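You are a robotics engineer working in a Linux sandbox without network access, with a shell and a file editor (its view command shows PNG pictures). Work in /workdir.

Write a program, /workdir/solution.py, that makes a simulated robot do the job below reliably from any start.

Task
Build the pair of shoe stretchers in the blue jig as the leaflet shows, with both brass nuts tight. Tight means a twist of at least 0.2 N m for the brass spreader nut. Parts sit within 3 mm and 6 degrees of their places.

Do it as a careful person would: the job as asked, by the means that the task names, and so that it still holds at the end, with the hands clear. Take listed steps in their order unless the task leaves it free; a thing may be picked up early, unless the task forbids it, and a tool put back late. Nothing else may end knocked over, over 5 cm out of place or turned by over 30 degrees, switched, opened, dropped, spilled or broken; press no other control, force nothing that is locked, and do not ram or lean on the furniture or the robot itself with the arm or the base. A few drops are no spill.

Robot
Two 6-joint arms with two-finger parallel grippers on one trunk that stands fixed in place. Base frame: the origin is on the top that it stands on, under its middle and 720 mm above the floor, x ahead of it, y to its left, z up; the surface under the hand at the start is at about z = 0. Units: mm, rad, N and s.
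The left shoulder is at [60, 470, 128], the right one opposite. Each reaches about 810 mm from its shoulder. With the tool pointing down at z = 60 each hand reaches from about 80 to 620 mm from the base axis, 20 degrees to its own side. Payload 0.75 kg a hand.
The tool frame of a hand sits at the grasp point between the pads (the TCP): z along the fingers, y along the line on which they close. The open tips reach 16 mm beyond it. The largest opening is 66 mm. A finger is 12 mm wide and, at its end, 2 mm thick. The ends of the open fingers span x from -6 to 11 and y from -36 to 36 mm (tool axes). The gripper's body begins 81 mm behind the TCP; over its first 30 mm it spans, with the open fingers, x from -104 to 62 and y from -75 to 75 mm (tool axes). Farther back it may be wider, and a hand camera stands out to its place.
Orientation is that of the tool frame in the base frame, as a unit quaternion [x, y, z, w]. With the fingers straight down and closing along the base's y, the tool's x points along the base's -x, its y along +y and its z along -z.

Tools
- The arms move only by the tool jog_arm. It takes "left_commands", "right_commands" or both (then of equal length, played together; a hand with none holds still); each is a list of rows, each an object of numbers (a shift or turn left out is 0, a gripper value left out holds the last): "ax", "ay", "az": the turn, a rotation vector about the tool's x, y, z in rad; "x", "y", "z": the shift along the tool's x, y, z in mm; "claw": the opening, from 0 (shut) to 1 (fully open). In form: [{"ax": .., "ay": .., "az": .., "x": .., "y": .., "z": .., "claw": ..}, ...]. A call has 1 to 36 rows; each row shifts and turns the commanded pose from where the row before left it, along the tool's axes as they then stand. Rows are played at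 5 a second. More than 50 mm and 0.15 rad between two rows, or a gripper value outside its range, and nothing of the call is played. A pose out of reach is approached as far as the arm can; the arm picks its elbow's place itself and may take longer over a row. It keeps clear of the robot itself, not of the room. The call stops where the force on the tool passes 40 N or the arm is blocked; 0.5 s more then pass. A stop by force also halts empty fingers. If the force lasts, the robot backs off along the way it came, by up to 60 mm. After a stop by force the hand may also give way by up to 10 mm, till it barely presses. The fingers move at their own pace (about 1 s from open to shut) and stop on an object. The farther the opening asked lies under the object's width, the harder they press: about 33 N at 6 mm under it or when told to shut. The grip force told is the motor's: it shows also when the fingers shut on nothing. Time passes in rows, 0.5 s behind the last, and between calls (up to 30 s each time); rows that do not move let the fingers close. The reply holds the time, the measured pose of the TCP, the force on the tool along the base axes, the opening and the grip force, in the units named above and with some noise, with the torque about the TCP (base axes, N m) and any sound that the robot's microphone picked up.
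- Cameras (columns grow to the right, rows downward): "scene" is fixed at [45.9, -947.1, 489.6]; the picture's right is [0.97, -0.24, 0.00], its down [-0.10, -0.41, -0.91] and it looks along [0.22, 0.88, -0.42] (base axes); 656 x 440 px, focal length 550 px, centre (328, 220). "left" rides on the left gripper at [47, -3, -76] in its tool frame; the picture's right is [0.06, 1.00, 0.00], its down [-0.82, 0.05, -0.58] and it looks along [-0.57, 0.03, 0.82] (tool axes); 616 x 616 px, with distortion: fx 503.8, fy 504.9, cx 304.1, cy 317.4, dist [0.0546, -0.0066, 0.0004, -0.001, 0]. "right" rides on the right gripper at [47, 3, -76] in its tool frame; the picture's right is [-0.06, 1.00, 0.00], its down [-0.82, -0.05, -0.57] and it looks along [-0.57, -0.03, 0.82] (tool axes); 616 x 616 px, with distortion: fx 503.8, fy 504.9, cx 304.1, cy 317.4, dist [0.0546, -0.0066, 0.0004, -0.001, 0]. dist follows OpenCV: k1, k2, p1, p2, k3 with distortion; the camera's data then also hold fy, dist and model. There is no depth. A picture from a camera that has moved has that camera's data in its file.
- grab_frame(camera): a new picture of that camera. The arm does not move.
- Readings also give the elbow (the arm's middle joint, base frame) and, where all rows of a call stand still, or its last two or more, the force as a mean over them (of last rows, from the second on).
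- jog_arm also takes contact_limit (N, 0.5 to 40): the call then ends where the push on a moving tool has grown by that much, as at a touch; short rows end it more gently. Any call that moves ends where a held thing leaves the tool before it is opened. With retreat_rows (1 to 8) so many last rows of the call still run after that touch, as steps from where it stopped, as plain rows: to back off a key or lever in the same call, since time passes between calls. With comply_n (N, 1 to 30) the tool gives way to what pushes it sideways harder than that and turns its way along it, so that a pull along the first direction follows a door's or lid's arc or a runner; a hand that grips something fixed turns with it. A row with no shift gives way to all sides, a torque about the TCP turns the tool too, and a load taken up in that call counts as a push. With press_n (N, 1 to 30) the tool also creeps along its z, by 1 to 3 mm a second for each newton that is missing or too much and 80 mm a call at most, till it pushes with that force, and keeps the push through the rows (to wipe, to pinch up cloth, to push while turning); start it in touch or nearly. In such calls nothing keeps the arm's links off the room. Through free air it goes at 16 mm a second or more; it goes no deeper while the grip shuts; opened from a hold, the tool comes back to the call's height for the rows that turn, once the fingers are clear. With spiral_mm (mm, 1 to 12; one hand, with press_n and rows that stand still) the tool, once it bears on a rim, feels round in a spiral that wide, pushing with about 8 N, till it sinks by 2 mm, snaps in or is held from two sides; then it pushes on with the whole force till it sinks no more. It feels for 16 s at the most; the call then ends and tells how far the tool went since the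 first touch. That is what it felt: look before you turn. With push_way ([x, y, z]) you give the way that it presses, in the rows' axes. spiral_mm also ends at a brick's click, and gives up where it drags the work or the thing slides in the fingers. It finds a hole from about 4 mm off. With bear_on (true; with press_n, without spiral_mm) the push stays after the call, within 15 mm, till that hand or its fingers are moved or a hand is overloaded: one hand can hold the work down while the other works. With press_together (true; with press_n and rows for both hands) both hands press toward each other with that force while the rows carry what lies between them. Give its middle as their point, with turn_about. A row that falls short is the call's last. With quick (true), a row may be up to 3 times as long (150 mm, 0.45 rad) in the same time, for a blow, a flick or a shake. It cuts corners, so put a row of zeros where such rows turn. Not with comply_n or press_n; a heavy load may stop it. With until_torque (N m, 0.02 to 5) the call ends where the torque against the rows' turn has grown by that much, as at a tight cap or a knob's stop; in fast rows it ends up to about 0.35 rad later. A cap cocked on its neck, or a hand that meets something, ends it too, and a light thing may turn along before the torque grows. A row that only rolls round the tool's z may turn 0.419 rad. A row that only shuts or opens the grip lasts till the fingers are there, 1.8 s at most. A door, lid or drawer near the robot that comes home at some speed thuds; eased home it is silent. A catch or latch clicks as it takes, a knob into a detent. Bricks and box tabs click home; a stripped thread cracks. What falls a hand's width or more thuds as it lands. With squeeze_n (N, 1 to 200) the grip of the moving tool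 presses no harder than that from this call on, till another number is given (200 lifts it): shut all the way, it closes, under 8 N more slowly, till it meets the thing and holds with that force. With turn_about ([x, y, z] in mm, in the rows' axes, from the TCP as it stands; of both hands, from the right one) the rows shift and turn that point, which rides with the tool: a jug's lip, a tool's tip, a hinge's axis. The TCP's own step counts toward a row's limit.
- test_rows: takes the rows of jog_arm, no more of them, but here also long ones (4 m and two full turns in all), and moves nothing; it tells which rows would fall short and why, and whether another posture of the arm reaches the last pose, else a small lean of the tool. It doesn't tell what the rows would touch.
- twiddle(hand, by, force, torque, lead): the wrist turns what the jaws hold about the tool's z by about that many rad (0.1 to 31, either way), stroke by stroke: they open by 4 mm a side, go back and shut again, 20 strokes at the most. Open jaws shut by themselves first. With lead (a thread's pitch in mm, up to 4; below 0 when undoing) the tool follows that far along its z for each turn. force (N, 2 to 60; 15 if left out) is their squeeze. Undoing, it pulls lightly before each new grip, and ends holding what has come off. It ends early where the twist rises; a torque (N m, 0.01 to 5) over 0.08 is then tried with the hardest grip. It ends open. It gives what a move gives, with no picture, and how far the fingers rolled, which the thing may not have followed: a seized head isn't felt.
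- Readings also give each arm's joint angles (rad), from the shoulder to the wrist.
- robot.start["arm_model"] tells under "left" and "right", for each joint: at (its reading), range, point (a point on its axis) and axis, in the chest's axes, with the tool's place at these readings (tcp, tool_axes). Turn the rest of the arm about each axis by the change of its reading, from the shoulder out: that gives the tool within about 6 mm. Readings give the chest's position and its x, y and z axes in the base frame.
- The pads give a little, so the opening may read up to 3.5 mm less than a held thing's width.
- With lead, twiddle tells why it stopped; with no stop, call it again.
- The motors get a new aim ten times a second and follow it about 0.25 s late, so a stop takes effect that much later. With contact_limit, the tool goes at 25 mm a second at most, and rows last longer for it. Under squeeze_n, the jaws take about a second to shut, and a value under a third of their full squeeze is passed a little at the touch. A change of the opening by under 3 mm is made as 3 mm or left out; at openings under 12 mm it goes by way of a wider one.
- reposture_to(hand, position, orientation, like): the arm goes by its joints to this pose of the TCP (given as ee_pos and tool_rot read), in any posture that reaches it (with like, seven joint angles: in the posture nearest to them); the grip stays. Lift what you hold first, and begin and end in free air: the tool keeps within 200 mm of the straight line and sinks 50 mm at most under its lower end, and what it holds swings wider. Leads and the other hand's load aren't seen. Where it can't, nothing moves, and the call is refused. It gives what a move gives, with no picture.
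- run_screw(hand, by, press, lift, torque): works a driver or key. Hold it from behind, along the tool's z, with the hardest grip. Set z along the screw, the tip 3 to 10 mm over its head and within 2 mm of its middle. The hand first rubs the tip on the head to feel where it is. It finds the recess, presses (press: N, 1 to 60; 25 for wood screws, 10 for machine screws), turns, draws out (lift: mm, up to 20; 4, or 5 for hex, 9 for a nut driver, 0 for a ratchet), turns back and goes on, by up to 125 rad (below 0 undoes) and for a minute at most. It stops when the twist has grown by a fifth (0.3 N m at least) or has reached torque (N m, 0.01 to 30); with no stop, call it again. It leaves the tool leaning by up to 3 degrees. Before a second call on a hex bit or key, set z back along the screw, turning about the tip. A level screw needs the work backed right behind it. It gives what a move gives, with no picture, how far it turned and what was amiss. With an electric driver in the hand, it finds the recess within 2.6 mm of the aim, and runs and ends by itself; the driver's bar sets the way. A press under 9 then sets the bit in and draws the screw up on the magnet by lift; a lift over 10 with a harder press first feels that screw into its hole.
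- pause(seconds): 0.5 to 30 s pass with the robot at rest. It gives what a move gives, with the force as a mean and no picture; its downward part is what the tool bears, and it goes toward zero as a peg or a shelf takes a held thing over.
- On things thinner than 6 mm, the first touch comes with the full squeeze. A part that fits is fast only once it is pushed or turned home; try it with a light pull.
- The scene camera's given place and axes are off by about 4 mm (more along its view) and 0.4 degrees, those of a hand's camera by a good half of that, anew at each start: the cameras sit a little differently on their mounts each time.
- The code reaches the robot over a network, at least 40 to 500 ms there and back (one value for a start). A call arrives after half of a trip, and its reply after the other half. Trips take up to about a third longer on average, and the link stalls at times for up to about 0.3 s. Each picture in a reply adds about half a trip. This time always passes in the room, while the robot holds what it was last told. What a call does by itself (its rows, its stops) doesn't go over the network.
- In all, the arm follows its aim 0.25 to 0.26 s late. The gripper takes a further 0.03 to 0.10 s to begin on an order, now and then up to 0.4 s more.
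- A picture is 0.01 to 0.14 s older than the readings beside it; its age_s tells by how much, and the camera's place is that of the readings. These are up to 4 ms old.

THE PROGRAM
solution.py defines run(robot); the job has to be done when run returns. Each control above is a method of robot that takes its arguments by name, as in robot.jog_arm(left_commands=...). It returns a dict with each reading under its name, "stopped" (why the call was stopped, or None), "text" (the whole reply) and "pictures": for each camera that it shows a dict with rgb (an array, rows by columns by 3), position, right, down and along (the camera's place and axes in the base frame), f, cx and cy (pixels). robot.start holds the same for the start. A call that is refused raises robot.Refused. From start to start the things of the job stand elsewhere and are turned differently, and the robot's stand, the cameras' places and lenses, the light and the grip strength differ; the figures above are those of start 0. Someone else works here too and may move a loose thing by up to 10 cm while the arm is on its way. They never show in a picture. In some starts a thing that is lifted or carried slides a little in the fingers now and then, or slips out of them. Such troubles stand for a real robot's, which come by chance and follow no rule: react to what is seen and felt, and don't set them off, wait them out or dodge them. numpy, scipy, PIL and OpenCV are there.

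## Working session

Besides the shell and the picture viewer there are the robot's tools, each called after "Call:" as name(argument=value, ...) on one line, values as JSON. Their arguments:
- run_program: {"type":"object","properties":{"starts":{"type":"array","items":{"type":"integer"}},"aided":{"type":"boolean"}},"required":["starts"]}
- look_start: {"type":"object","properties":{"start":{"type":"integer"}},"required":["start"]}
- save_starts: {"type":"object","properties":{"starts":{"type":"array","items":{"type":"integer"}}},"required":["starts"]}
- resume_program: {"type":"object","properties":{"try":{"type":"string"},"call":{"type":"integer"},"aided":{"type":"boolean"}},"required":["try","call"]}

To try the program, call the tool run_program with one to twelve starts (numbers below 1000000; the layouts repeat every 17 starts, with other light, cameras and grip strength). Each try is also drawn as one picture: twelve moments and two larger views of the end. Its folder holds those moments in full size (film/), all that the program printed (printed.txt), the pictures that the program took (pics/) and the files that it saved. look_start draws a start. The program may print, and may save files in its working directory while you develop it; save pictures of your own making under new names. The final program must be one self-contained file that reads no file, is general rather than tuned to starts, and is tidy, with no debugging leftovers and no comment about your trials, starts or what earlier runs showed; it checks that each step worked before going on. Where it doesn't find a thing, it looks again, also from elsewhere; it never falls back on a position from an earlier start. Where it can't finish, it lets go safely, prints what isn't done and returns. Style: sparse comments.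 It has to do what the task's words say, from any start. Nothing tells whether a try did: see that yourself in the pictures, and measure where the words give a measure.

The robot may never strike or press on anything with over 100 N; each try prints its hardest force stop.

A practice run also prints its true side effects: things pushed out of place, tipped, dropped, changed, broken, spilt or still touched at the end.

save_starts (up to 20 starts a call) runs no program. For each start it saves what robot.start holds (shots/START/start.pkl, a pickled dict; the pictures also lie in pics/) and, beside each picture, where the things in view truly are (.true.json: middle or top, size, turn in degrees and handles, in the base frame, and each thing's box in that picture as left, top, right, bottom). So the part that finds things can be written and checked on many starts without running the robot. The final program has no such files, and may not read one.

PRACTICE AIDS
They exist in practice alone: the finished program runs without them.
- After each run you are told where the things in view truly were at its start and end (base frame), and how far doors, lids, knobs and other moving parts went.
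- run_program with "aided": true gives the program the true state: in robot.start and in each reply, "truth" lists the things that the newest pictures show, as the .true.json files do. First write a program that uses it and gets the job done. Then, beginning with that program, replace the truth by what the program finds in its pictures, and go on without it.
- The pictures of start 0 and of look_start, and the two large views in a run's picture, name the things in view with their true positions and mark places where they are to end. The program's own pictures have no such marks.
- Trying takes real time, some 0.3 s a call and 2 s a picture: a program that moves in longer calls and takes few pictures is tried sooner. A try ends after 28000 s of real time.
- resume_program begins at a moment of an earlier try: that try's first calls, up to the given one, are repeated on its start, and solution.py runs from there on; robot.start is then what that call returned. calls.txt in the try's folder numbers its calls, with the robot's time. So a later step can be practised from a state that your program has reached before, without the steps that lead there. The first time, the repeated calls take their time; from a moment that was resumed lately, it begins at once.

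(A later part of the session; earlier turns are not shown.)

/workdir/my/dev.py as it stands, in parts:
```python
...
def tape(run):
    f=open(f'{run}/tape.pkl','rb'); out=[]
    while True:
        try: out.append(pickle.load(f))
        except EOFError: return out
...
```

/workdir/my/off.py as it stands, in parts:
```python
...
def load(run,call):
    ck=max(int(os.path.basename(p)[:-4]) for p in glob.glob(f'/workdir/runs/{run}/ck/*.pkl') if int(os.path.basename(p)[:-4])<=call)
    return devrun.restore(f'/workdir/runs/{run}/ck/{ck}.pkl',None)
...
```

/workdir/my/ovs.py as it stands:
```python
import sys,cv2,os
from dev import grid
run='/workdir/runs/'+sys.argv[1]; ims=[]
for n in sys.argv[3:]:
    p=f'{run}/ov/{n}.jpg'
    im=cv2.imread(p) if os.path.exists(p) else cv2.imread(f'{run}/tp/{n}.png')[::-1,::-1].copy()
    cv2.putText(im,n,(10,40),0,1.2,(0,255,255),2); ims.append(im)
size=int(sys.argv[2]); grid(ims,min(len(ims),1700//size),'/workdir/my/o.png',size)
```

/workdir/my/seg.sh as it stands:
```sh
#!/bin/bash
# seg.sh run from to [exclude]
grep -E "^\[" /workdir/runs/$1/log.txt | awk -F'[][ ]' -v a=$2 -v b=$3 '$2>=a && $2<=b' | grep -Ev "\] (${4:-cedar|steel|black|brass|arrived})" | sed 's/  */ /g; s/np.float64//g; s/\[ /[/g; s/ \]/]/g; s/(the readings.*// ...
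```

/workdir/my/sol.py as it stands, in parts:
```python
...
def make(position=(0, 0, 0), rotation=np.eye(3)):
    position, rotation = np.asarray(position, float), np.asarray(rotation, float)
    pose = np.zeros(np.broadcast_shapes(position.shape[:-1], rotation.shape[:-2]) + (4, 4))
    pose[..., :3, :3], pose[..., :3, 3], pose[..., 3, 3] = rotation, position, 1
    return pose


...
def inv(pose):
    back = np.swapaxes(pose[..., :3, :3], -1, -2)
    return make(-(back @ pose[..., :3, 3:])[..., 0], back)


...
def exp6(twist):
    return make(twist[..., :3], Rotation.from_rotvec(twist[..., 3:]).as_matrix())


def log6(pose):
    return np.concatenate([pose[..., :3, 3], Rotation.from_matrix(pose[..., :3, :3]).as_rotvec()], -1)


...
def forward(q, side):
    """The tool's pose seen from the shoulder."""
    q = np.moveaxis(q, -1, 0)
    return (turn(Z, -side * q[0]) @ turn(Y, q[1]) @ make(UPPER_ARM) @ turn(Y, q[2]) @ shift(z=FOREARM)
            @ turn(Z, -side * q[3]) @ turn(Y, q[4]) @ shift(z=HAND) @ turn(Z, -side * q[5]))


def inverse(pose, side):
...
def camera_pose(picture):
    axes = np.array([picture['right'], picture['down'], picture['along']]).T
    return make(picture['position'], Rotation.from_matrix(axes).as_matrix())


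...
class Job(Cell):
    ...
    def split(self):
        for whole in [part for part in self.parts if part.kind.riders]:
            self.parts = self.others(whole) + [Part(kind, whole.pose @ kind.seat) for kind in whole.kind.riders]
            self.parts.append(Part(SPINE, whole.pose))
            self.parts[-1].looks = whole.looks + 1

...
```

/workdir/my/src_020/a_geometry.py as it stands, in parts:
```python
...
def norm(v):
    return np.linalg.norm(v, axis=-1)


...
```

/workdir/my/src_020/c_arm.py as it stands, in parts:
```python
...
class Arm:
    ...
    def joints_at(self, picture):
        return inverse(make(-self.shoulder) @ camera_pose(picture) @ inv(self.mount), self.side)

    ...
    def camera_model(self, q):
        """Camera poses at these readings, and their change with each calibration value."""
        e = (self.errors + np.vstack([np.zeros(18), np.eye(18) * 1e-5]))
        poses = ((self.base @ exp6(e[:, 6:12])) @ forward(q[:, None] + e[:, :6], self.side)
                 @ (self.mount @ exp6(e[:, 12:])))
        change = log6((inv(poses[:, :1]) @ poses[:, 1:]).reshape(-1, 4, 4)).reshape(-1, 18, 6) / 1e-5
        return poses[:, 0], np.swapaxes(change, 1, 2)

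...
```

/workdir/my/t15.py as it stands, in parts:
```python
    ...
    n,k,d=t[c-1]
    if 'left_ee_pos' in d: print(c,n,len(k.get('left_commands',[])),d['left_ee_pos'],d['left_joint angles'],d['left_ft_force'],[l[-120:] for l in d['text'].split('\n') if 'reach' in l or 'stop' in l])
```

```bash
cd /workdir/my; W=170 ./seg.sh 020_start13 376 505 "cedar|steel|black|brass|arrived|review|trace|twist|plan|STOPPED" | head -130
```

```text
[377 p120 t707] load 0.93 [0.69 0.45 0.13 0.36 -2.81 0.05] 29.3
[377 p120 t707] -- wedge -1
[379 p121 t713] load 0.91 [-0.09 0.02 -0.05 -0.23 -0.02 -0.16] 29.3
[379 p121 t713] spine 0.0 [0. 0. 0. 0. 0. 0.]
[379 p121 t713] miss [-1.31 1.23 24.21] slack [0.19 0.17 0.02]
[380 p121 t715] settle 1 [3.04 1.81 -0.27]
[381 p121 t717] settle 2 [1.22 0.75 0.6]
[382 p121 t720] settle 3 [0.69 0.37 -0.31]
[383 p121 t722] settle 4 [0.35 0.26 0.23]
[384 p122 t722] load 0.93 [0.02 -0.01 0.01 -0.03 -0.1 -0.05] 29.3
[384 p122 t722] spine 0.0 [0. 0. 0. 0. 0. 0.]
[384 p122 t722] miss [1.27 1.3 0.42] slack [-0. 0.08 -0.09]
[385 p122 t724] settle 5 [-0.04 0.16 -0.36]
[386 p123 t724] load 0.92 [-0.01 0.01 -0.01 0.04 0.06 0.01] 29.3
[386 p123 t724] spine 0.0 [0. 0. 0. 0. 0. 0.]
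[386 p123 t724] miss [0.56 0.98 -0.44] slack [0.07 -0.14 -0.03]
[387 p123 t726] settle 6 [0.41 0.7 -0.93]
[388 p123 t729] settle 7 [-0.83 -0.48 -0.49]
[389 p123 t731] settle 8 [0.45 0.33 -0.51]
[390 p124 t731] load 0.92 [0.02 -0.01 0.01 -0.08 -0.09 -0.02] 29.3
[390 p124 t731] spine 0.0 [0. 0. 0. 0. 0. 0.]
[390 p124 t731] miss [0.95 0.82 -1.14] slack [0.14 0.27 -0.2]
[391 p124 t732] down [-0.21 -0.48 38.36]
[391 p124 t732] BLOCKED
[392 p124 t734] -- wedge -1
[394 p125 t736] load 0.91 [-0. -0.03 -0. -0.28 -0.08 -0.06] 29.3
[394 p125 t736] spine 0.0 [0. 0. 0. 0. 0. 0.]
[394 p125 t736] miss [0.8 0.97 23.74] slack [0.17 0.06 -0.11]
[395 p125 t738] settle 1 [-1.27 0.1 3.57]
[396 p125 t741] settle 2 [0.8 0.16 0.24]
[397 p125 t743] settle 3 [0.22 -0.2 -0.24]
[398 p126 t743] load 0.92 [0. 0.03 -0. 0.2 -0.04 0.] 29.3
[398 p126 t743] spine 0.0 [0. 0. 0. 0. 0. 0.]
[398 p126 t743] miss [1.05 0.55 -0.34] slack [0.08 -0.04 -0.06]
[399 p126 t745] settle 4 [-0.58 -0.73 -0.08]
[400 p126 t747] settle 5 [0.64 0.46 0.23]
[401 p126 t750] settle 6 [-0.34 0.49 -2.01]
[402 p127 t750] load 0.93 [0.03 0.02 0.01 0.35 0.35 0.13] 29.3
[402 p127 t750] spine 0.0 [0. 0. 0. 0. 0. 0.]
[402 p127 t750] miss [0.33 0.88 -2.02] slack [-0.07 0.05 -0.15]
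[403 p127 t752] settle 7 [-0.24 -1.18 -0.09]
[404 p127 t754] settle 8 [0.13 0.1 -0.43]
[405 p128 t754] load 0.93 [-0.02 0. -0.01 -0.02 -0.36 0.] 29.3
[405 p128 t754] spine 0.0 [0. 0. 0. 0. 0. 0.]
[405 p128 t754] miss [0.63 0.93 -0.64] slack [0.11 0.11 -0.07]
[406 p128 t756] down [0.05 -0.54 38.55]
[406 p128 t756] BLOCKED
[407 p128 t758] -- wedge -1
[409 p129 t760] load 0.91 [-0. -0.04 -0. -0.44 -0.12 -0.12] 29.3
[409 p129 t760] spine 0.0 [0. 0. 0. 0. 0. 0.]
[409 p129 t760] miss [1.15 -0.21 24.45] slack [0.02 0.23 -0.09]
[410 p129 t762] settle 1 [-0.98 0.08 2.58]
[411 p129 t764] settle 2 [-0.77 -0.53 0.91]
[412 p129 t766] settle 3 [-0.32 -0.33 0.47]
[413 p130 t766] load 0.92 [0.01 0.02 0. 0.09 -0.06 -0.02] 29.3
[413 p130 t766] spine 0.0 [0. 0. 0. 0. 0. 0.]
[413 p130 t766] miss [0.19 0.64 0.08] slack [-0.02 0.1 -0.13]
[414 p130 t768] down [-0.21 -0.55 38.32]
[414 p130 t768] BLOCKED
[415 p130 t770] -- wedge -1
[417 p131 t772] load 0.91 [0. -0.02 -0. -0.11 -0.02 -0.02] 29.3
[417 p131 t772] spine 0.0 [0. 0. 0. 0. 0. 0.]
[417 p131 t772] miss [0.13 3.42 21.35] slack [0.19 0.19 0.05]
[418 p131 t774] settle 1 [-0.32 0.83 3.12]
[419 p131 t776] settle 2 [-0.2 -0.28 0.79]
[420 p132 t776] load 0.92 [0.01 0.03 0. 0.23 -0.05 0.04] 29.3
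[420 p132 t776] spine 0.0 [0. 0. 0. 0. 0. 0.]
[420 p132 t776] miss [0.83 0.59 0.57] slack [0.08 0.02 -0.01]
[421 p132 t778] settle 3 [-0.77 -0.08 -0.16]
[422 p132 t781] settle 4 [-1. -0.56 -0.52]
[423 p132 t783] settle 5 [0.25 -0.24 -0.1]
[424 p133 t783] load 0.92 [0.01 -0.01 0. -0.05 -0.05 -0.02] 29.3
[424 p133 t783] spine 0.0 [0. 0. 0. 0. 0. 0.]
[424 p133 t783] miss [0.82 0.77 -0.76] slack [-0.12 0.08 -0.14]
[425 p133 t785] settle 6 [0.12 0.02 -0.06]
[426 p134 t785] load 0.93 [0. 0.01 -0. 0.09 -0.01 0.04] 29.3
[426 p134 t785] spine 0.0 [0. 0. 0. 0. 0. 0.]
[426 p134 t785] miss [0.69 1. -0.39] slack [0.14 0.02 -0.03]
[427 p134 t787] down [1.02 -1.83 39.08]
[427 p134 t787] BLOCKED
[428 p134 t789] -- wedge -1
[430 p135 t790] load 0.91 [-0. -0.04 -0. -0.33 0.03 -0.07] 29.3
[430 p135 t790] spine 0.0 [0. 0. 0. 0. 0. 0.]
[430 p135 t790] miss [1.49 2.48 21.44] slack [0.08 0.15 0.02]
[431 p135 t793] settle 1 [-0.68 -0.35 3.65]
[432 p135 t795] settle 2 [0.47 0.08 1.12]
[433 p136 t795] load 0.92 [0. 0. -0. 0.01 -0.01 -0.02] 29.3
[433 p136 t795] spine 0.0 [0. 0. 0. 0. 0. 0.]
[433 p136 t795] miss [1.14 0.93 0.98] slack [-0.03 -0.07 -0.04]
[434 p136 t798] settle 3 [-0.52 -0.1 -0.56]
[435 p137 t798] load 0.93 [0. 0.03 0. 0.24 -0.03 0.04] 29.3
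[435 p137 t798] spine 0.0 [0. 0. 0. 0. 0. 0.]
[435 p137 t798] miss [0.26 0.55 -0.89] slack [0.15 0.07 -0.07]
[436 p137 t799] down [0.1 -0.16 38.91]
[436 p137 t799] BLOCKED
[437 p137 t801] -- wedge -1
[439 p138 t808] load 0.93 [-0.04 -0.01 -0.02 0.13 -0.25 0.06] 29.3
[440 p138 t810] settle 1 [1.95 0.27 -0.23]
[441 p138 t811] put [1.7 0.08 1.38]
[446 p139 t816] rests 0.93 ((0.7641455316419148), (0.003942072487969514))
[453 p142 t832] -- wedge -1
[455 p143 t841] confirm wedge 0.87 0.6 0.0 0
[457 p143 t844] settle 1 [1.61 -0.66 0.78]
[458 p143 t846] settle 2 [0.34 0.9 -0.24]
[459 p143 t848] at grip [[1.93 -0.29 0.94]]
[460 p143 t849] gripped 29.3 30.0
[462 p144 t851] load 0.93 [-0.25 -0.41 0.1 0.08 0.91 -0.31] 29.3
[462 p144 t851] -- wedge -1
[464 p145 t855] load 0.92 [-0.05 -0.02 -0.02 0.17 -0.11 -0.05] 29.3
[464 p145 t855] spine 0.64 [0.05 -0.77 -0.01 -0. 0. -0.16]
[464 p145 t855] miss [2.5 2.07 24.15] slack [0.18 0.08 0.05]
[465 p145 t858] settle 1 [-3.81 0.99 -1.09]
[466 p145 t860] settle 2 [-0.31 0.35 -2.85]
[467 p146 t860] load 0.91 [0. 0.05 0. 0.21 0.05 0.13] 29.3
[467 p146 t860] spine 0.63 [0.02 -0.24 -0. 0. 0. -0.01]
[467 p146 t860] miss [0.44 0.68 -2.76] slack [0.01 -0.01 -0.13]
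[468 p146 t861] down [-0.17 -0.34 33.64]
[469 p146 t864] home [-1.27 -0.58 0.8]
[474 p147 t871] SET wedge -1 0.91 0.92 [0.3 0.24 0.01] [0.37 0.93 -0.37 1.21 -0.16 0.26]
[474 p147 t871] -- nut 1
[477 p148 t881] confirm nut 0.8 0.1 0.0 0
[479 p148 t885] settle 1 [-0.48 -0.51 -0.37]
[480 p148 t886] at grip [[0.99 -0.9 -0.32]]
[481 p148 t887] gripped 24.9 25.4
[483 p149 t889] load 0.76 [-0.07 0.57 -0.1 0.24 1.74 -0.22] 24.9
[483 p149 t889] -- nut 1
[485 p150 t895] load 0.7 [0.02 -0.05 0.01 -0.42 -0.95 -0.1] 24.9
[485 p150 t895] spine 0.59 [0.03 -0.43 -0.01 -0. 0. -0.02]
[485 p150 t895] miss [-2.35 1.84 28.2] slack [0.11 0.08 0.02]
[486 p150 t898] settle 1 [-0.07 0.43 -2.33]
```

```bash
cd /workdir/my; python ovs.py 020_start13 600 123 124 130 146; W=170 ./seg.sh 020_start13 437 455 "cedar|steel|black|brass|arrived|twist|plan|STOPPED" | head -30; cat src/e_parts.py | sed -n 1,140p
```

```text
[437 p137 t801] -- wedge -1
[439 p138 t808] load 0.93 [-0.04 -0.01 -0.02 0.13 -0.25 0.06] 29.3
[440 p138 t810] settle 1 [1.95 0.27 -0.23]
[441 p138 t811] put [1.7 0.08 1.38]
[446 p139 t816] rests 0.93 ((0.7641455316419148), (0.003942072487969514))
[453 p142 t832] trace 1 4 0.82 0.71 [0.08 0.58 -0.22 0.01 -0.06 0.2]
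[453 p142 t832] trace -1 3 0.79 0.65 [0.35 -0.02 -0.47 0.1 -0.23 -0.33]
[453 p142 t832] review spine 1 [-14.46 55.39 50.5] 0.59 0.27 [0.11 0.57 -0.02 0. -0.01 -0.1]
[453 p142 t832] review spine -1 [-14.56 -55.34 50.5] 0.6 0.26 [-0.18 1.23 0.01 -0. 0.01 -0.71]
[453 p142 t832] review left toe half 1 [75.43 82.55 42.19] 0.96 0.25 [0.02 0.27 0. 0.03 -0.13 -0.05]
[453 p142 t832] review left toe half -1 [75.56 -28.8 42.32] 0.94 0.76 [0.22 -0.42 -0.1 0.39 -0.07 0.13]
[453 p142 t832] review right toe half 1 [75.74 29.35 42.09] 0.93 0.69 [-0.21 -0.3 0.36 -0.6 0.07 0.14]
[453 p142 t832] review right toe half -1 [75.42 -81.43 42.51] 0.94 0.8 [0.26 -0.5 -0.19 0.27 -0.2 0.]
[453 p142 t832] review wedge 1 [53.13 55.27 53.85] 0.87 0.27 [0.69 -0.97 -0.19 -0.17 0.14 -0.18]
[453 p142 t832] -- wedge -1
[455 p143 t841] confirm wedge 0.87 0.6 0.0 0
# ---------------------------------------------------------------- finding the parts

class Kind:
    """A sort of part. Its holds are (closing axis, width, depths of the fingertips, {place: how little it is liked})."""

    def __init__(self, name, shape, tint, fair, weight_at, seat, entry, holds, twins=np.eye(4)[None]):
        self.name, self.shape, self.tint, self.fair, self.weight_at = name, shape, tint, fair, np.array(weight_at, float)
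        self.seat, self.entry, self.holds, self.twins, shape.tint = seat, entry, holds, twins, tint
        self.base, self.riders = self, ()

    def grips(self):
        """Poses of the tool in the part's frame, with their widths and costs."""
        found = []
        for axis, width, depths, places in self.holds:
            along = X if axis[2] else -Z
            frame = make(rotation=np.column_stack([np.cross(axis, along), axis, along]))
            for (place, cost), depth, angle, flip in itertools.product(places.items(), depths, degrees(0, 345, 15), (0, np.pi)):
                grip = (make(place) @ frame @ turn(Y, angle) @ turn(Z, flip)
                        @ shift(0 if self is NUT else -PAD_MIDDLE, 0, depth - FINGERTIP))
                if hand_distance(apply(inv(grip), self.shape.surface), width) > -0.7:
                    found.append((grip, width, cost + 0.15 * (max(depths) - depth)))
        return tuple(map(np.array, zip(*found)))

    def stances(self):
        """The part's poses at rest on a level top, under its centre of mass, with the angle that would tip each."""
        points = self.shape.hull - self.weight_at
        planes = planes_of(points)
        found = []
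        for plane in planes[np.argsort(-planes[:, 3])]:
            down = plane[:3]
            if all(down @ pose[2, :3] > -0.9 for pose, _ in found):
                upright = make(rotation=Rotation.align_vectors([-Z], [down])[0].as_matrix())
                standing = apply(upright, points)
                foot = standing[standing[:, 2] < plane[3] + 0.2, :2]
                room = -ConvexHull(foot, qhull_options='QJ').equations[:, 2].max()
                if room > 0.5:
                    found.append((shift(z=-plane[3]) @ upright @ make(-self.weight_at), np.arctan2(room, -plane[3])))
        return found


class Part:
    def __init__(self, kind, pose):
        self.kind, self.shape, self.pose = kind, kind.shape, pose
        self.station, self.looks, self.tight, self.misses = None, 0, False, 0

    @property
    def points(self):
        return apply(self.pose, self.shape.surface)

    @property
    def place(self):
        return apply(self.pose, self.shape.middle)


def toe_kind(name, hand):
    return Kind(name, toe_shape(hand), 'cedar', 0.77, (44, 14 * hand, 14), shift(140, 10 * hand, 4), 26.5, [
        (Y, 32.8, (0, 3, 6), {(x, 16.4 * hand, 12): abs(x - 32) / 25 for x in (14, 18, 22, 32, 42, 52)}),
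        (Z, 33.4, (0, 4), {(x, 9 * hand, 16.7): 0.5 for x in (14, 28, 42)}),
        (unit(hand * Y - Z), 44.5, (4, 8), {(x, 15.4 * hand, 17.2): 2 for x in (20, 32, 44)}),
        (unit(hand * Y + Z), 37.7, (5, 9), {(x, 13.8 * hand, 13.2): 3 for x in (20, 32, 44)})])


SPINE = Kind('spine', spine_shape(), 'steel', 0.66, (121, 0, 9), shift(-118.3, 0, POCKET_FLOOR), JIG_TOP - POCKET_FLOOR, [
    (Y, 26.1, (5, 8), {(x, 0, 15): (120 - x) / 10 for x in (80, 92, 104, 108, 112, 116, 120)}),
    (Z, 9.1, (11, 15), {(x, 0, 14.9): 3 + (116 - x) / 10 for x in (96, 106, 116)})])
LEFT_TOE, RIGHT_TOE = toe_kind('left toe half', 1), toe_kind('right toe half', -1)
HEEL = Kind('heel block', heel_shape(), 'cedar', 0.77, (-25, 0, 20), shift(49.9, 0, 4), 26.5, [
    (Y, 45.2, (2, 6), {(x, 0, z): abs(x + 22) / 20 + (z - 14) / 30 for x in (-12, -22, -30) for z in (14, 22)}),
    (X, 54.6, (2, 6), {(-27.3, 0, z): 1.5 for z in (14, 22)}),
    (Z, 42.3, (5,), {(x, y, 21.1): 0.5 for x in (-12, -24, -34) for y in (-8, 0, 8)})])
WEDGE = Kind('wedge', wedge_shape(), 'black', 0.7, (0, 0, 16.8), shift(170, 0, 18.6), 38.8, [
    (X, 30.0, (3, 7), {(0, 0, 10): 0.2, (0, 0, 16): 0, (0, 0, 22): 0.3}),
    (Y, 40.0, (0, 2, 5), {(x, 0, 22.5): 0.4 for x in (-5, 0, 5)}),
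    (Z, 26.9, (3, 7), {(x, 0, 13.45): 1.5 for x in (-8, 0, 8)})], turn(Z, degrees(0, 180, 180)))
NUT = Kind('nut', nut_shape(), 'brass', 0.65, (0, 0, 6), shift(170, 0, 45.5), 11.9, [
    *((axis, 25.4, (1.5, 3), {(0, 0, 6): 0}) for axis in at(ring(0, 0, 1, 12)[:6], 0)),
    (Z, 12.0, (-3, 2), {(0, 0, 6): 2})],
    np.concatenate([turn(Z, degrees(0, 15, 15)) @ flip for flip in (np.eye(4), shift(z=12) @ turn(X, np.pi))]))
KINDS = (SPINE, LEFT_TOE, RIGHT_TOE, HEEL, WEDGE, NUT)


@functools.lru_cache
def laden_spine(riders):
    """A spine with parts of these kinds on it, as one sort of part."""
    shape = Shape()
    shape.include(SPINE.shape, np.zeros(3))
    for rider in riders:
        shape.include(rider.shape, rider.seat[:3, 3])
    kind = Kind('stretcher', shape, 'cedar', 0.6, SPINE.weight_at, SPINE.seat, SPINE.entry, SPINE.holds[:1])
    kind.base, kind.riders, kind.stances = SPINE, riders, SPINE.stances[:1]
    return kind


def ground(points):
    x, y = np.abs(points[..., 0]), np.abs(points[..., 1])
    return np.where((x < 135) & (y < 105), JIG_TOP, np.where((x < 150) & (y < 420), MAT, TABLE))


def hover(shape, pose):
    points = apply(pose, shape.sparse)
    return (points[..., 2] - ground(points)).min(-1)


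def silhouette(view, shape, pose, screen, cell, half):
    """What the shape hides of a square that lies in the xy plane of a screen's frame."""
    image, back = np.zeros((2 * half + 1,) * 2, np.float32), inv(screen)
    eye = apply(back, view.pose[:3, 3])
    for corners in shape.corners:
        rays = apply(back @ pose, corners) - eye
        flat = (eye[:2] - rays[:, :2] * eye[2] / np.minimum(rays[:, 2:], -1)) / cell + half
        cv2.fillConvexPoly(image, cv2.convexHull((flat[:, ::-1] * 16).astype(np.int32)), 1, shift=4)
    return image


def square(screen, cell, half):
    return apply(screen, np.dstack([*np.mgrid[-half:half + 1, -half:half + 1] * cell, np.zeros((2 * half + 1,) * 2)]))


def best_views(views, points, count):
    """The pictures that show these points best, from different sides, and the share that the second best shows."""
    ways = np.array([view.pose[:3, 3] - points.mean(0) for view in views]).reshape(-1, 3)
    shown = np.array([view.shows(points[None]).mean() for view in views]) * (unit(ways)[:, 2] > 0.5)
    worth, chosen = shown ** 2 * (shown > 0.2) / np.sqrt(norm(ways) + 100), []
    while len(chosen) < count and worth.any():
        i = worth.argmax()
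        chosen.append(views[i])
        worth = worth * np.minimum(1, 0.3 + 2 * norm(unit(ways) - unit(ways[i])))
        worth[i] = 0
    return chosen, np.sort(np.r_[0, 0, shown])[-2]


def likeness(view, points, kind):
    return np.max([view.evidence(points, tint) for tint in {piece.tint for piece in (kind.base, *kind.riders)}], 0)


def overlap(kind, pose, views):
    """How well the shape's silhouette agrees with the area of its colour."""
    cell, inside, whole = kind.shape.radius / 45, 0.0, 1.0
```

View /workdir/my/o.png

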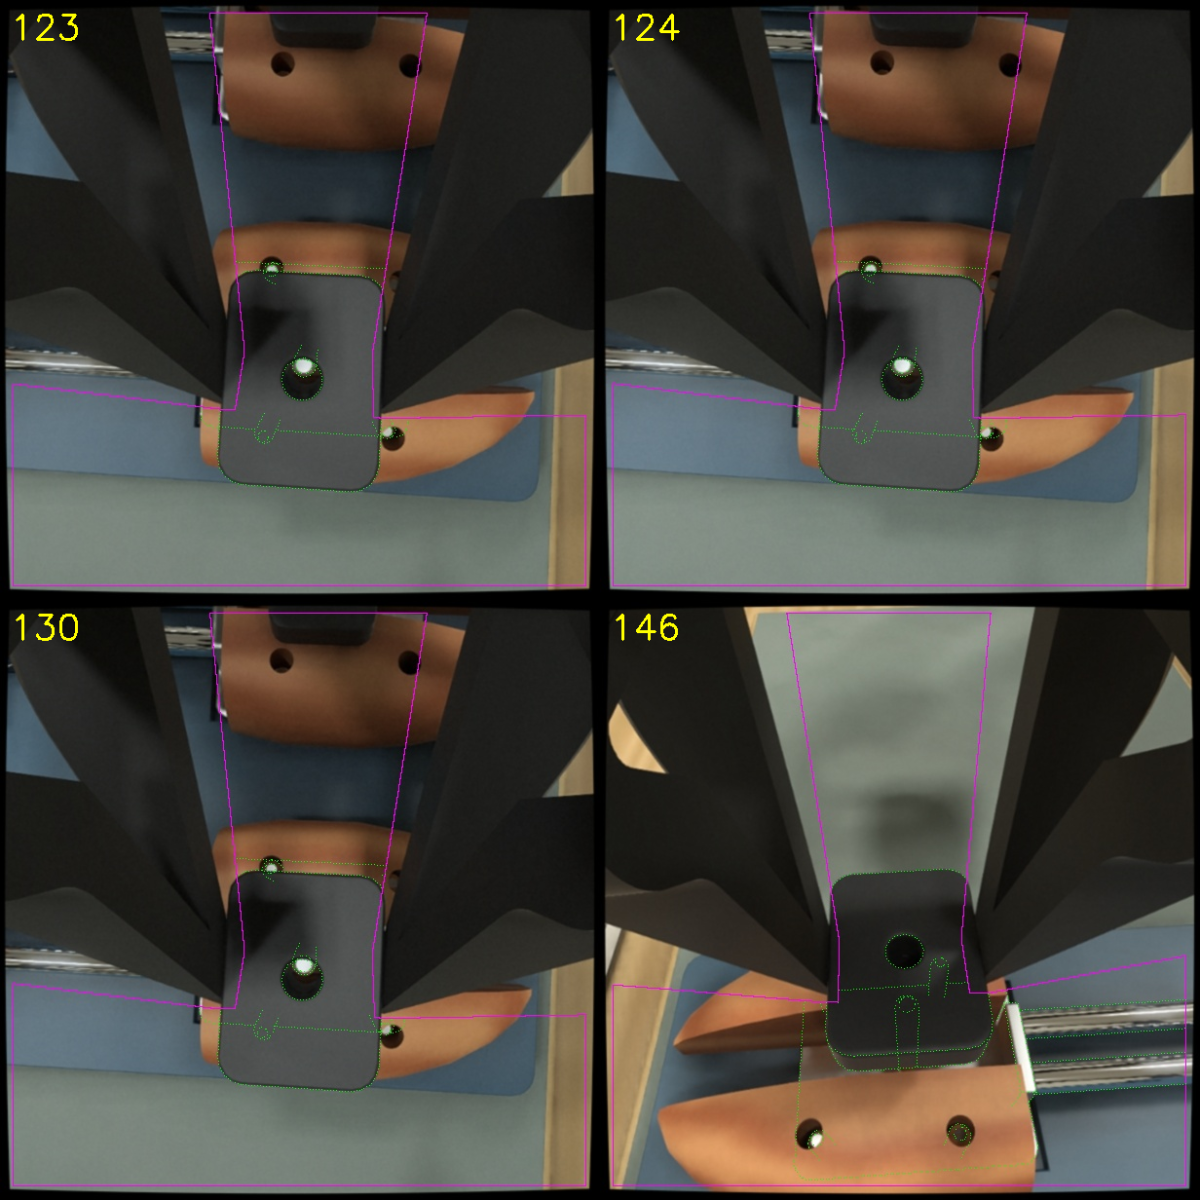

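```bash
cd /workdir/my; cat > t26.py <<'EOF'
import sys,glob,numpy as np
from dev import *
from sol import *
np.set_printoptions(precision=2,suppress=True,linewidth=200)
for run in sys.argv[1:]:
    t=tape('/workdir/runs/'+run)
    for h,side in (('left',1),('right',-1)):
        creep=[];rel=[];prev=None
        for n,k,d in t:
            if n=='grab_frame' and k['camera']==h:
                p=d['pictures'][h]
                if h+'_ee_pos' in d:
                    T=make(d[h+'_ee_pos'],Rotation.from_quat(d[h+'_tool_rot']).as_matrix())
                    creep.append(np.array(d[h+'_ee_pos'])-prev[h+'_ee_pos'])
                P=forward(np.delete(prev[h+'_joint angles'],2),side); P[:3,3]=prev[h+'_ee_pos']
                rel.append(inv(P)@camera_pose(p))
            else: prev=d
        e=log6(rel[0]@inv(np.array(rel)))*[1,1,1,1000,1000,1000]
        print(run,h,len(rel),'first-vs-rest med',np.median(e,0),'sd',1.5*np.median(np.abs(e-np.median(e,0)),0), 'creep',np.abs(creep).mean(0) if creep else None)
print([ (n,list(d.keys())) for n,k,d in t if n=='grab_frame'][0])
print([ (n,{a:b for a,b in d['pictures'][k['camera']].items()}) for n,k,d in t if n=='grab_frame'][0])
EOF
python t26.py 020_start13 020_start4 020_start5 020_start14 020_start3 020_start10
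```

```text
020_start13 left 98 first-vs-rest med [ 0.16  0.66  0.16 -0.57 -0.03  0.36] sd [0.41 0.35 0.2  1.02 0.77 0.8 ] creep None
020_start13 right 98 first-vs-rest med [-0.29 -0.39 -0.12  0.8   0.54 -0.54] sd [0.37 0.3  0.22 0.81 0.91 0.91] creep None
020_start4 left 47 first-vs-rest med [ 0.09 -0.17  0.09 -0.46  1.14 -0.3 ] sd [0.39 0.45 0.2  0.95 0.7  1.01] creep None
020_start4 right 68 first-vs-rest med [0.36 0.2  0.12 0.22 1.55 0.12] sd [0.36 0.3  0.22 0.63 1.12 0.91] creep None
020_start5 left 85 first-vs-rest med [ 0.41 -0.13  0.03 -0.35 -0.66 -1.66] sd [0.32 0.3  0.19 1.14 1.16 1.17] creep None
020_start5 right 107 first-vs-rest med [ 0.01  0.41  0.01 -0.53  0.    0.38] sd [0.22 0.33 0.15 1.32 1.02 0.85] creep None
020_start14 left 110 first-vs-rest med [-0.31  0.39  0.22  0.95 -2.22  0.85] sd [0.47 0.45 0.24 0.91 0.91 0.92] creep None
020_start14 right 62 first-vs-rest med [-0.51 -0.21 -0.14 -0.13 -0.79 -1.65] sd [0.39 0.34 0.21 1.14 0.76 0.81] creep None
020_start3 left 82 first-vs-rest med [-0.01  0.6  -0.01  1.36 -0.55 -0.82] sd [0.34 0.41 0.19 1.45 1.2  1.15] creep None
020_start3 right 85 first-vs-rest med [-0.41 -0.23 -0.02  2.3  -0.4   1.6 ] sd [0.41 0.39 0.2  1.27 0.99 1.03] creep None
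020_start10 left 109 first-vs-rest med [ 0.5  -0.08  0.21  0.14 -0.45  0.7 ] sd [0.32 0.35 0.27 0.83 0.79 1.06] creep None
020_start10 right 115 first-vs-rest med [-0.08 -0.03  0.01  1.91  0.16  0.56] sd [0.29 0.4  0.17 0.96 1.05 0.95] creep None
('grab_frame', ['stopped', 'text', 'taken', 'pictures'])
('grab_frame', {'position': array([280.4, 129.3, 296.1]), 'right': array([-0.05,  1.  ,  0.02]), 'down': array([0.83, 0.04, 0.56]), 'along': array([ 0.56,  0.04, -0.83]), 'f': 503.8, 'cx': 304.1, 'cy': 317.4, 'fy': 504.9, 'dist': array([ 0.05, -0.01,  0.  , -0.  ,  0.  ]), 'model': 'radial', 'age_s': 0.033, 'rgb': 0})
```

```bash
cd /workdir/my; cat > t27.py <<'EOF'
import sys,glob,numpy as np,pickle
from dev import *
from sol import *
np.set_printoptions(precision=2,suppress=True,linewidth=200)
for run in sys.argv[1:]:
    t=tape('/workdir/runs/'+run); s=run.split('start')[1]
    st=pickle.load(open(f'/workdir/shots/{s}/start.pkl','rb'))
    for h,side in (('left',1),('right',-1)):
        rel=[];prev=None;qs=[];cams=[]
        def pose(d):
            P=forward(np.delete(d[h+'_joint angles'],2),side); P[:3,3]=d[h+'_ee_pos']; return P
        for n,k,d in t:
            if n=='grab_frame' and k['camera']==h:
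                rel.append(inv(pose(prev))@camera_pose(d['pictures'][h])); qs.append(np.delete(prev[h+'_joint angles'],2)); cams.append(camera_pose(d['pictures'][h]))
            elif n!='grab_frame': prev=d
        m0=inv(pose(st))@camera_pose(st['pictures'][h])
        e=log6(m0@inv(np.array(rel)))*[1,1,1,1000,1000,1000]
        print(run,h,len(rel),'start-vs-rest med',np.median(e,0),m0[:3,3])
        mean=exp6(-np.median(e,0)/[1,1,1,1000,1000,1000])@m0
        sh=np.median([np.array(d[h+'_ee_pos'])-forward(np.delete(d[h+'_joint angles'],2),side)[:3,3] for n,k,d in t if n!='grab_frame'],0)
        r=np.array([np.array(d[h+'_ee_pos'])-forward(np.delete(d[h+'_joint angles'],2),side)[:3,3] for n,k,d in t if n!='grab_frame'])
        qc=inverse(make(-sh)@np.array(cams)@inv(mean),side)
        dq=(qc-np.array(qs))*1000
        print('    shoulder',sh,'sd',r.std(0),'first',r[0]-sh,'dq sd',dq.std(0), 'quantised?',np.abs(np.exp(2j*np.pi*qc/(2*np.pi/4096)).mean(0)),np.abs(np.exp(2j*np.pi*np.array(qs)/(2*np.pi/4096)).mean(0)))
print(st['left_ee_pos'],st['left_tool_rot'],st['left_joint angles'],repr(st['pictures']['left']['position'].tolist()),st['pictures']['left']['right'].tolist())
EOF
python t27.py 020_start13 020_start4 020_start5 020_start14
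```

```text
020_start13 left 98 start-vs-rest med [ 0.2   0.64  0.14  0.69 -0.12  0.44] [ 47.11  -2.28 -75.21]
    shoulder [ 60.06 469.92 128.15] sd [0.28 0.24 0.28] first [-0.09  0.02 -0.4 ] dq sd [0.97 1.13 2.14 0.9  1.33 1.19] quantised? [0.12 0.04 0.11 0.05 0.07 0.05] [0.05 0.06 0.14 0.09 0.07 0.07]
020_start13 right 98 start-vs-rest med [-0.4  -0.36 -0.18  0.55  0.38 -0.45] [ 46.68   2.53 -75.88]
    shoulder [  60.   -470.03  128.13] sd [0.24 0.24 0.27] first [-0.31  0.45 -0.41] dq sd [0.64 0.94 1.47 0.62 1.07 0.76] quantised? [0.1  0.05 0.06 0.09 0.07 0.09] [0.14 0.09 0.14 0.03 0.16 0.09]
020_start4 left 47 start-vs-rest med [ 0.05 -0.33  0.29  0.33  0.58 -0.26] [ 47.    -3.27 -75.08]
    shoulder [ 59.87 469.85 127.83] sd [0.28 0.24 0.26] first [0.28 0.75 0.38] dq sd [0.76 1.26 2.2  0.76 1.16 1.08] quantised? [0.12 0.14 0.12 0.09 0.09 0.09] [0.05 0.08 0.11 0.18 0.05 0.19]
020_start4 right 68 start-vs-rest med [0.36 0.29 0.08 0.72 0.77 0.31] [ 47.33   3.21 -75.67]
    shoulder [  60.06 -469.92  128.16] sd [0.32 0.23 0.32] first [-0.17  0.02 -0.34] dq sd [0.61 1.02 1.88 0.71 1.05 0.64] quantised? [0.12 0.18 0.18 0.17 0.25 0.03] [0.06 0.08 0.07 0.03 0.14 0.11]
020_start5 left 85 start-vs-rest med [ 0.35 -0.15  0.08 -0.19  0.09 -1.33] [ 47.39  -3.08 -75.33]
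    shoulder [ 59.97 469.88 128.08] sd [0.23 0.25 0.33] first [ 0.41  0.21 -0.14] dq sd [0.78 1.15 1.75 0.93 1.5  1.14] quantised? [0.09 0.12 0.12 0.07 0.09 0.16] [0.27 0.03 0.08 0.04 0.1  0.11]
020_start5 right 107 start-vs-rest med [ 0.13  0.3  -0.16 -1.63 -1.85  0.28] [ 47.25   3.02 -75.75]
    shoulder [  60.19 -469.86  128.22] sd [0.23 0.23 0.27] first [-0.36  0.2  -0.06] dq sd [0.67 1.09 1.65 1.12 1.34 1.37] quantised? [0.05 0.15 0.07 0.15 0.04 0.07] [0.08 0.15 0.07 0.01 0.08 0.05]
020_start14 left 110 start-vs-rest med [-0.27  0.35  0.24  0.21 -1.72  0.84] [ 46.96  -2.32 -75.03]
    shoulder [ 59.99 470.03 128.1 ] sd [0.32 0.26 0.35] first [ 0.38 -0.22  0.25] dq sd [0.78 1.22 1.86 0.83 1.35 1.15] quantised? [0.05 0.05 0.11 0.05 0.12 0.09] [0.12 0.07 0.06 0.07 0.1  0.08]
020_start14 right 62 start-vs-rest med [-0.48 -0.35  0.05 -0.44 -0.75 -1.64] [ 46.73   2.4  -75.66]
    shoulder [  60.03 -470.37  127.78] sd [0.2  0.26 0.23] first [-0.38  0.48 -0.01] dq sd [0.66 0.97 1.41 0.79 1.04 1.01] quantised? [0.18 0.12 0.32 0.13 0.09 0.09] [0.13 0.14 0.1  0.16 0.13 0.04]
[340.9, 89.8, 219.9] [0.003, 1.0, 0.009, -0.007] [0.934, 0.435, 0.0, 0.988, 0.002, 1.742, 0.929] [295.1, 86.4, 295.6] [-0.0527, 0.9985, 0.0183]
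```

```bash
cd /workdir/my; cat > t28.py <<'EOF'
import sys,glob,numpy as np,pickle
from dev import *
from sol import *
np.set_printoptions(precision=2,suppress=True,linewidth=200)
run=sys.argv[1]
t=tape('/workdir/runs/'+run)
per=np.arange(1.2,2.0,0.00005)/1000
def best(x):
    a=np.abs(np.exp(2j*np.pi*x[:,None]/per).mean(0)); i=a.argmax(); return '%.4f:%.2f'%(per[i]*1000,a[i])
for h,side in (('left',1),('right',-1)):
    D=[d for n,k,d in t if n!='grab_frame' and h+'_commands' in k]
    J=np.array([np.delete(d[h+'_joint angles'],2) for d in D]); sh=np.array([60,470*side,128.])
    P=forward(J,side); P[:,:3,3]=np.array([d[h+'_ee_pos'] for d in D])-sh
    Q=inverse(P,side)
    print(h,'joints',[best(J[:,j]) for j in range(6)]); print(h,'ee    ',[best(Q[:,j]) for j in range(6)])
    rel=[];cams=[]
    for n,k,d in t:
        if n=='grab_frame' and k['camera']==h:
            P=forward(np.delete(prev[h+'_joint angles'],2),side); P[:3,3]=prev[h+'_ee_pos']
            cams.append(camera_pose(d['pictures'][h])); rel.append(inv(P)@cams[-1])
        elif n!='grab_frame': prev=d
    mean=exp6(log6(np.array(rel)@inv(rel[0])).mean(0))@rel[0]; print(mean[:3,3])
    C=inverse(make(-sh)@np.array(cams)@inv(mean),side); print(h,'camera',[best(C[:,j]) for j in range(6)])
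# idle arm: readings while the other works
for h in ('left','right'):
    o='right' if h=='left' else 'left'
    seq=[(np.array(d[h+'_ee_pos']),np.delete(d[h+'_joint angles'],2)) for n,k,d in t[5:60] if n!='grab_frame' and o+'_commands' in k]
    for a,b in seq[:8]: print(h,a,b*1000)
EOF
python t28.py 020_start13
```

```text
left joints ['1.7451:0.63', '1.7456:0.53', '1.7453:0.56', '1.7451:0.52', '1.7452:0.52', '1.7453:0.59']
left ee     ['1.6592:0.15', '1.6049:0.11', '1.3825:0.14', '1.7452:0.46', '1.4645:0.14', '1.9037:0.15']
[ 46.93  -2.88 -75.34]
left camera ['1.4791:0.29', '1.4645:0.25', '1.2432:0.25', '1.6994:0.29', '1.5001:0.28', '1.3897:0.25']
right joints ['1.7454:0.65', '1.7454:0.51', '1.7453:0.46', '1.7459:0.55', '1.7454:0.55', '1.7454:0.56']
right ee     ['1.8006:0.16', '1.2007:0.14', '1.6237:0.13', '1.7458:0.52', '1.2546:0.14', '1.4269:0.16']
[ 47.09   2.86 -75.68]
right camera ['1.4416:0.34', '1.2424:0.23', '1.7560:0.30', '1.3743:0.27', '1.4065:0.26', '1.3722:0.31']
left [290.7 321.5 216.8] [ 571. -279. 1904.    2. 1515.  576.]
left [290.4 321.8 216.6] [ 569. -279. 1906.    3. 1515.  576.]
left [290.1 322.  216.6] [ 569. -281. 1906.    3. 1517.  576.]
left [289.9 322.2 216.7] [ 569. -281. 1906.    3. 1517.  576.]
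left [290.1 322.4 216.5] [ 569. -281. 1908.    3. 1517.  576.]
left [290.  322.5 216.5] [ 569. -283. 1908.    3. 1517.  578.]
left [289.9 322.5 216.6] [ 569. -283. 1908.    3. 1518.  578.]
left [289.9 322.5 216.6] [ 569. -283. 1908.    3. 1518.  578.]
right [ 288.  -320.1  217.6] [ 578. -286. 1909.    3. 1515.  578.]
right [ 287.7 -320.5  217.3] [ 578. -288. 1911.    3. 1513.  578.]
right [ 287.8 -320.7  217.3] [ 578. -288. 1911.    5. 1513.  578.]
right [ 287.6 -320.9  217.2] [ 576. -290. 1913.    5. 1513.  578.]
right [ 287.6 -321.   217.2] [ 576. -290. 1913.    5. 1513.  576.]
right [ 287.6 -321.2  217.3] [ 576. -290. 1913.    5. 1513.  576.]
right [ 287.5 -321.3  217.4] [ 576. -290. 1913.    5. 1513.  576.]
right [ 287.4 -321.4  217.4] [ 574. -291. 1913.    5. 1513.  576.]
```

```bash
cd /workdir/my; cat off.py | head -40; cat > t29.py <<'EOF'
import sys,glob,os,numpy as np,pickle
from devrun import *
np.set_printoptions(precision=2,suppress=True,linewidth=200)
for run in sys.argv[1:]:
  t=tape('/workdir/runs/'+run)
  ck=max(glob.glob(f'/workdir/runs/{run}/ck/*.pkl'),key=lambda f:int(os.path.basename(f)[:-4])); job=pickle.load(open(ck,'rb'))
  for arm in job.arms:
    h=arm.name; pairs=[]
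    for i,(n,k,d) in enumerate(t):
        if n=='grab_frame' and k['camera']==h:
            P=forward(np.delete(prev[h+'_joint angles'],2),arm.side); P[:3,3]=prev[h+'_ee_pos']-arm.shoulder
            pairs.append((arm.joints_at(d['pictures'][h]),inverse(P,arm.side)))
        elif n!='grab_frame': prev=d
    qp=np.array([p[0] for p in pairs]); A=[];B=[];W=[]
    for q,cam,w in arm.sightings:
        i=norm(qp-q).argmin()
        if norm(qp[i]-q)>1e-6: continue
        m=arm.camera_model(np.array([q,pairs[i][1]]))[0]
        A.append(log6(inv(m[0])@m[1])); B.append(log6(inv(m[0])@cam)); W.append(w)
    A,B,W=map(np.array,(A,B,W)); A-=A.mean(0)
    ok=np.einsum('ni,nij,nj->n',B,W,B)<30; A,B,W=A[ok],B[ok],W[ok]
    s=np.einsum('ni,nij,nj->',A,W,B)/np.einsum('ni,nij,nj->',A,W,A)
    print(run,h,len(A),'slope %.2f'%s,'chi2 pic %.2f'%np.einsum('ni,nij,nj->n',B,W,B).mean(),'chi2 read %.2f'%np.einsum('ni,nij,nj->n',B-A,W,B-A).mean(),'A sd',A.std(0)*[1,1,1,1e3,1e3,1e3],'B sd',B.std(0)*[1,1,1,1e3,1e3,1e3])
EOF
python t29.py 020_start13 020_start4 020_start5 020_start14 020_start3
```

```text
# offline helpers
from dev import *
import sol, devrun, glob
from sol import *
def load(run,call):
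    ck=max(int(os.path.basename(p)[:-4]) for p in glob.glob(f'/workdir/runs/{run}/ck/*.pkl') if int(os.path.basename(p)[:-4])<=call)
    return devrun.restore(f'/workdir/runs/{run}/ck/{ck}.pkl',None)
_t={}
def getview(job,run,pic,cal=True):
    t=_t.setdefault(run,None) or tape(f'/workdir/runs/{run}'); _t[run]=t
    last=None
    for n,k,d in t:
        if d.get('pictures'):
            for c,p in d['pictures'].items():
                if p['rgb']==pic:
                    arm=job.arms[c=='right']; arm.read(last)
                    v=View(arm,{**p,'rgb':cv2.imread(f'/workdir/runs/{run}/tp/{pic}.png')[:,:,::-1].copy()})
                    if cal: calibrate(v,job.blockers()+([(arm.load.shape,v.tool@arm.load.pose)] if arm.load else []))
                    return v
        else: last=d
def zoom(view,items,box=None,k=3,resid=True):
    im=cv2.resize(view.image[:,:,::-1],None,fx=k,fy=k,interpolation=cv2.INTER_CUBIC)
    for (sh,T),c in zip(items,((0,255,0),(0,0,255),(255,255,0),(255,0,255))*5):
        for p in view.outline(sh,T,step=2.5)[1]: cv2.circle(im,tuple(int(round(v*k+(k-1)/2)) for v in p),1,c,-1)
    im=im[::-1,::-1]
    if box: im=im[box[1]*k:box[3]*k,box[0]*k:box[2]*k]
    return np.ascontiguousarray(im)
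def upgrade(job):
    for k,v in dict(failures=[],counted=12,searches=1,unsure=[],inspected=False).items(): job.__dict__.setdefault(k,v)
    for a in job.arms: a.__dict__.setdefault('width',0)
    for p in job.parts+[a.load for a in job.arms if a.load]:
        for k,v in dict(looks=0,misses=0,tight=False).items(): p.__dict__.setdefault(k,v)
    return job
020_start13 left 96 slope 0.12 chi2 pic 1.67 chi2 read 4.23 A sd [0.37 0.36 0.28 0.8  0.88 1.02] B sd [0.2  0.23 0.28 0.77 0.73 0.67]
020_start13 right 93 slope 0.09 chi2 pic 1.75 chi2 read 3.72 A sd [0.28 0.31 0.2  0.86 0.8  0.91] B sd [0.24 0.25 0.3  0.67 0.66 0.66]
020_start4 left 45 slope 0.03 chi2 pic 1.57 chi2 read 4.80 A sd [0.36 0.32 0.22 0.86 0.94 1.04] B sd [0.19 0.25 0.24 0.74 0.8  0.58]
020_start4 right 64 slope 0.15 chi2 pic 1.21 chi2 read 2.64 A sd [0.24 0.25 0.2  0.91 0.95 0.93] B sd [0.26 0.21 0.23 0.59 0.61 0.54]
020_start5 left 76 slope 0.09 chi2 pic 2.06 chi2 read 4.07 A sd [0.31 0.3  0.27 1.05 1.33 0.89] B sd [0.23 0.29 0.27 0.94 0.88 0.8 ]
020_start5 right 96 slope 0.15 chi2 pic 1.34 chi2 read 2.69 A sd [0.26 0.21 0.2  0.91 1.11 0.93] B sd [0.27 0.19 0.21 0.6  0.71 0.63]
020_start14 left 108 slope 0.07 chi2 pic 1.86 chi2 read 4.92 A sd [0.37 0.37 0.24 0.94 0.94 0.94] B sd [0.23 0.26 0.28 0.89 0.75 0.72]
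020_start14 right 59 slope 0.14 chi2 pic 2.12 chi2 read 4.12 A sd [0.32 0.29 0.24 0.92 1.18 0.84] B sd [0.22 0.25 0.3  0.94 0.72 0.71]
020_start3 left 76 slope 0.09 chi2 pic 1.88 chi2 read 4.63 A sd [0.37 0.33 0.28 1.19 1.24 1.25] B sd [0.22 0.28 0.28 0.89 0.8  0.69]
020_start3 right 67 slope 0.08 chi2 pic 1.77 chi2 read 4.49 A sd [0.28 0.32 0.25 0.95 1.11 1.23] B sd [0.23 0.22 0.33 0.74 0.81 0.53]
```

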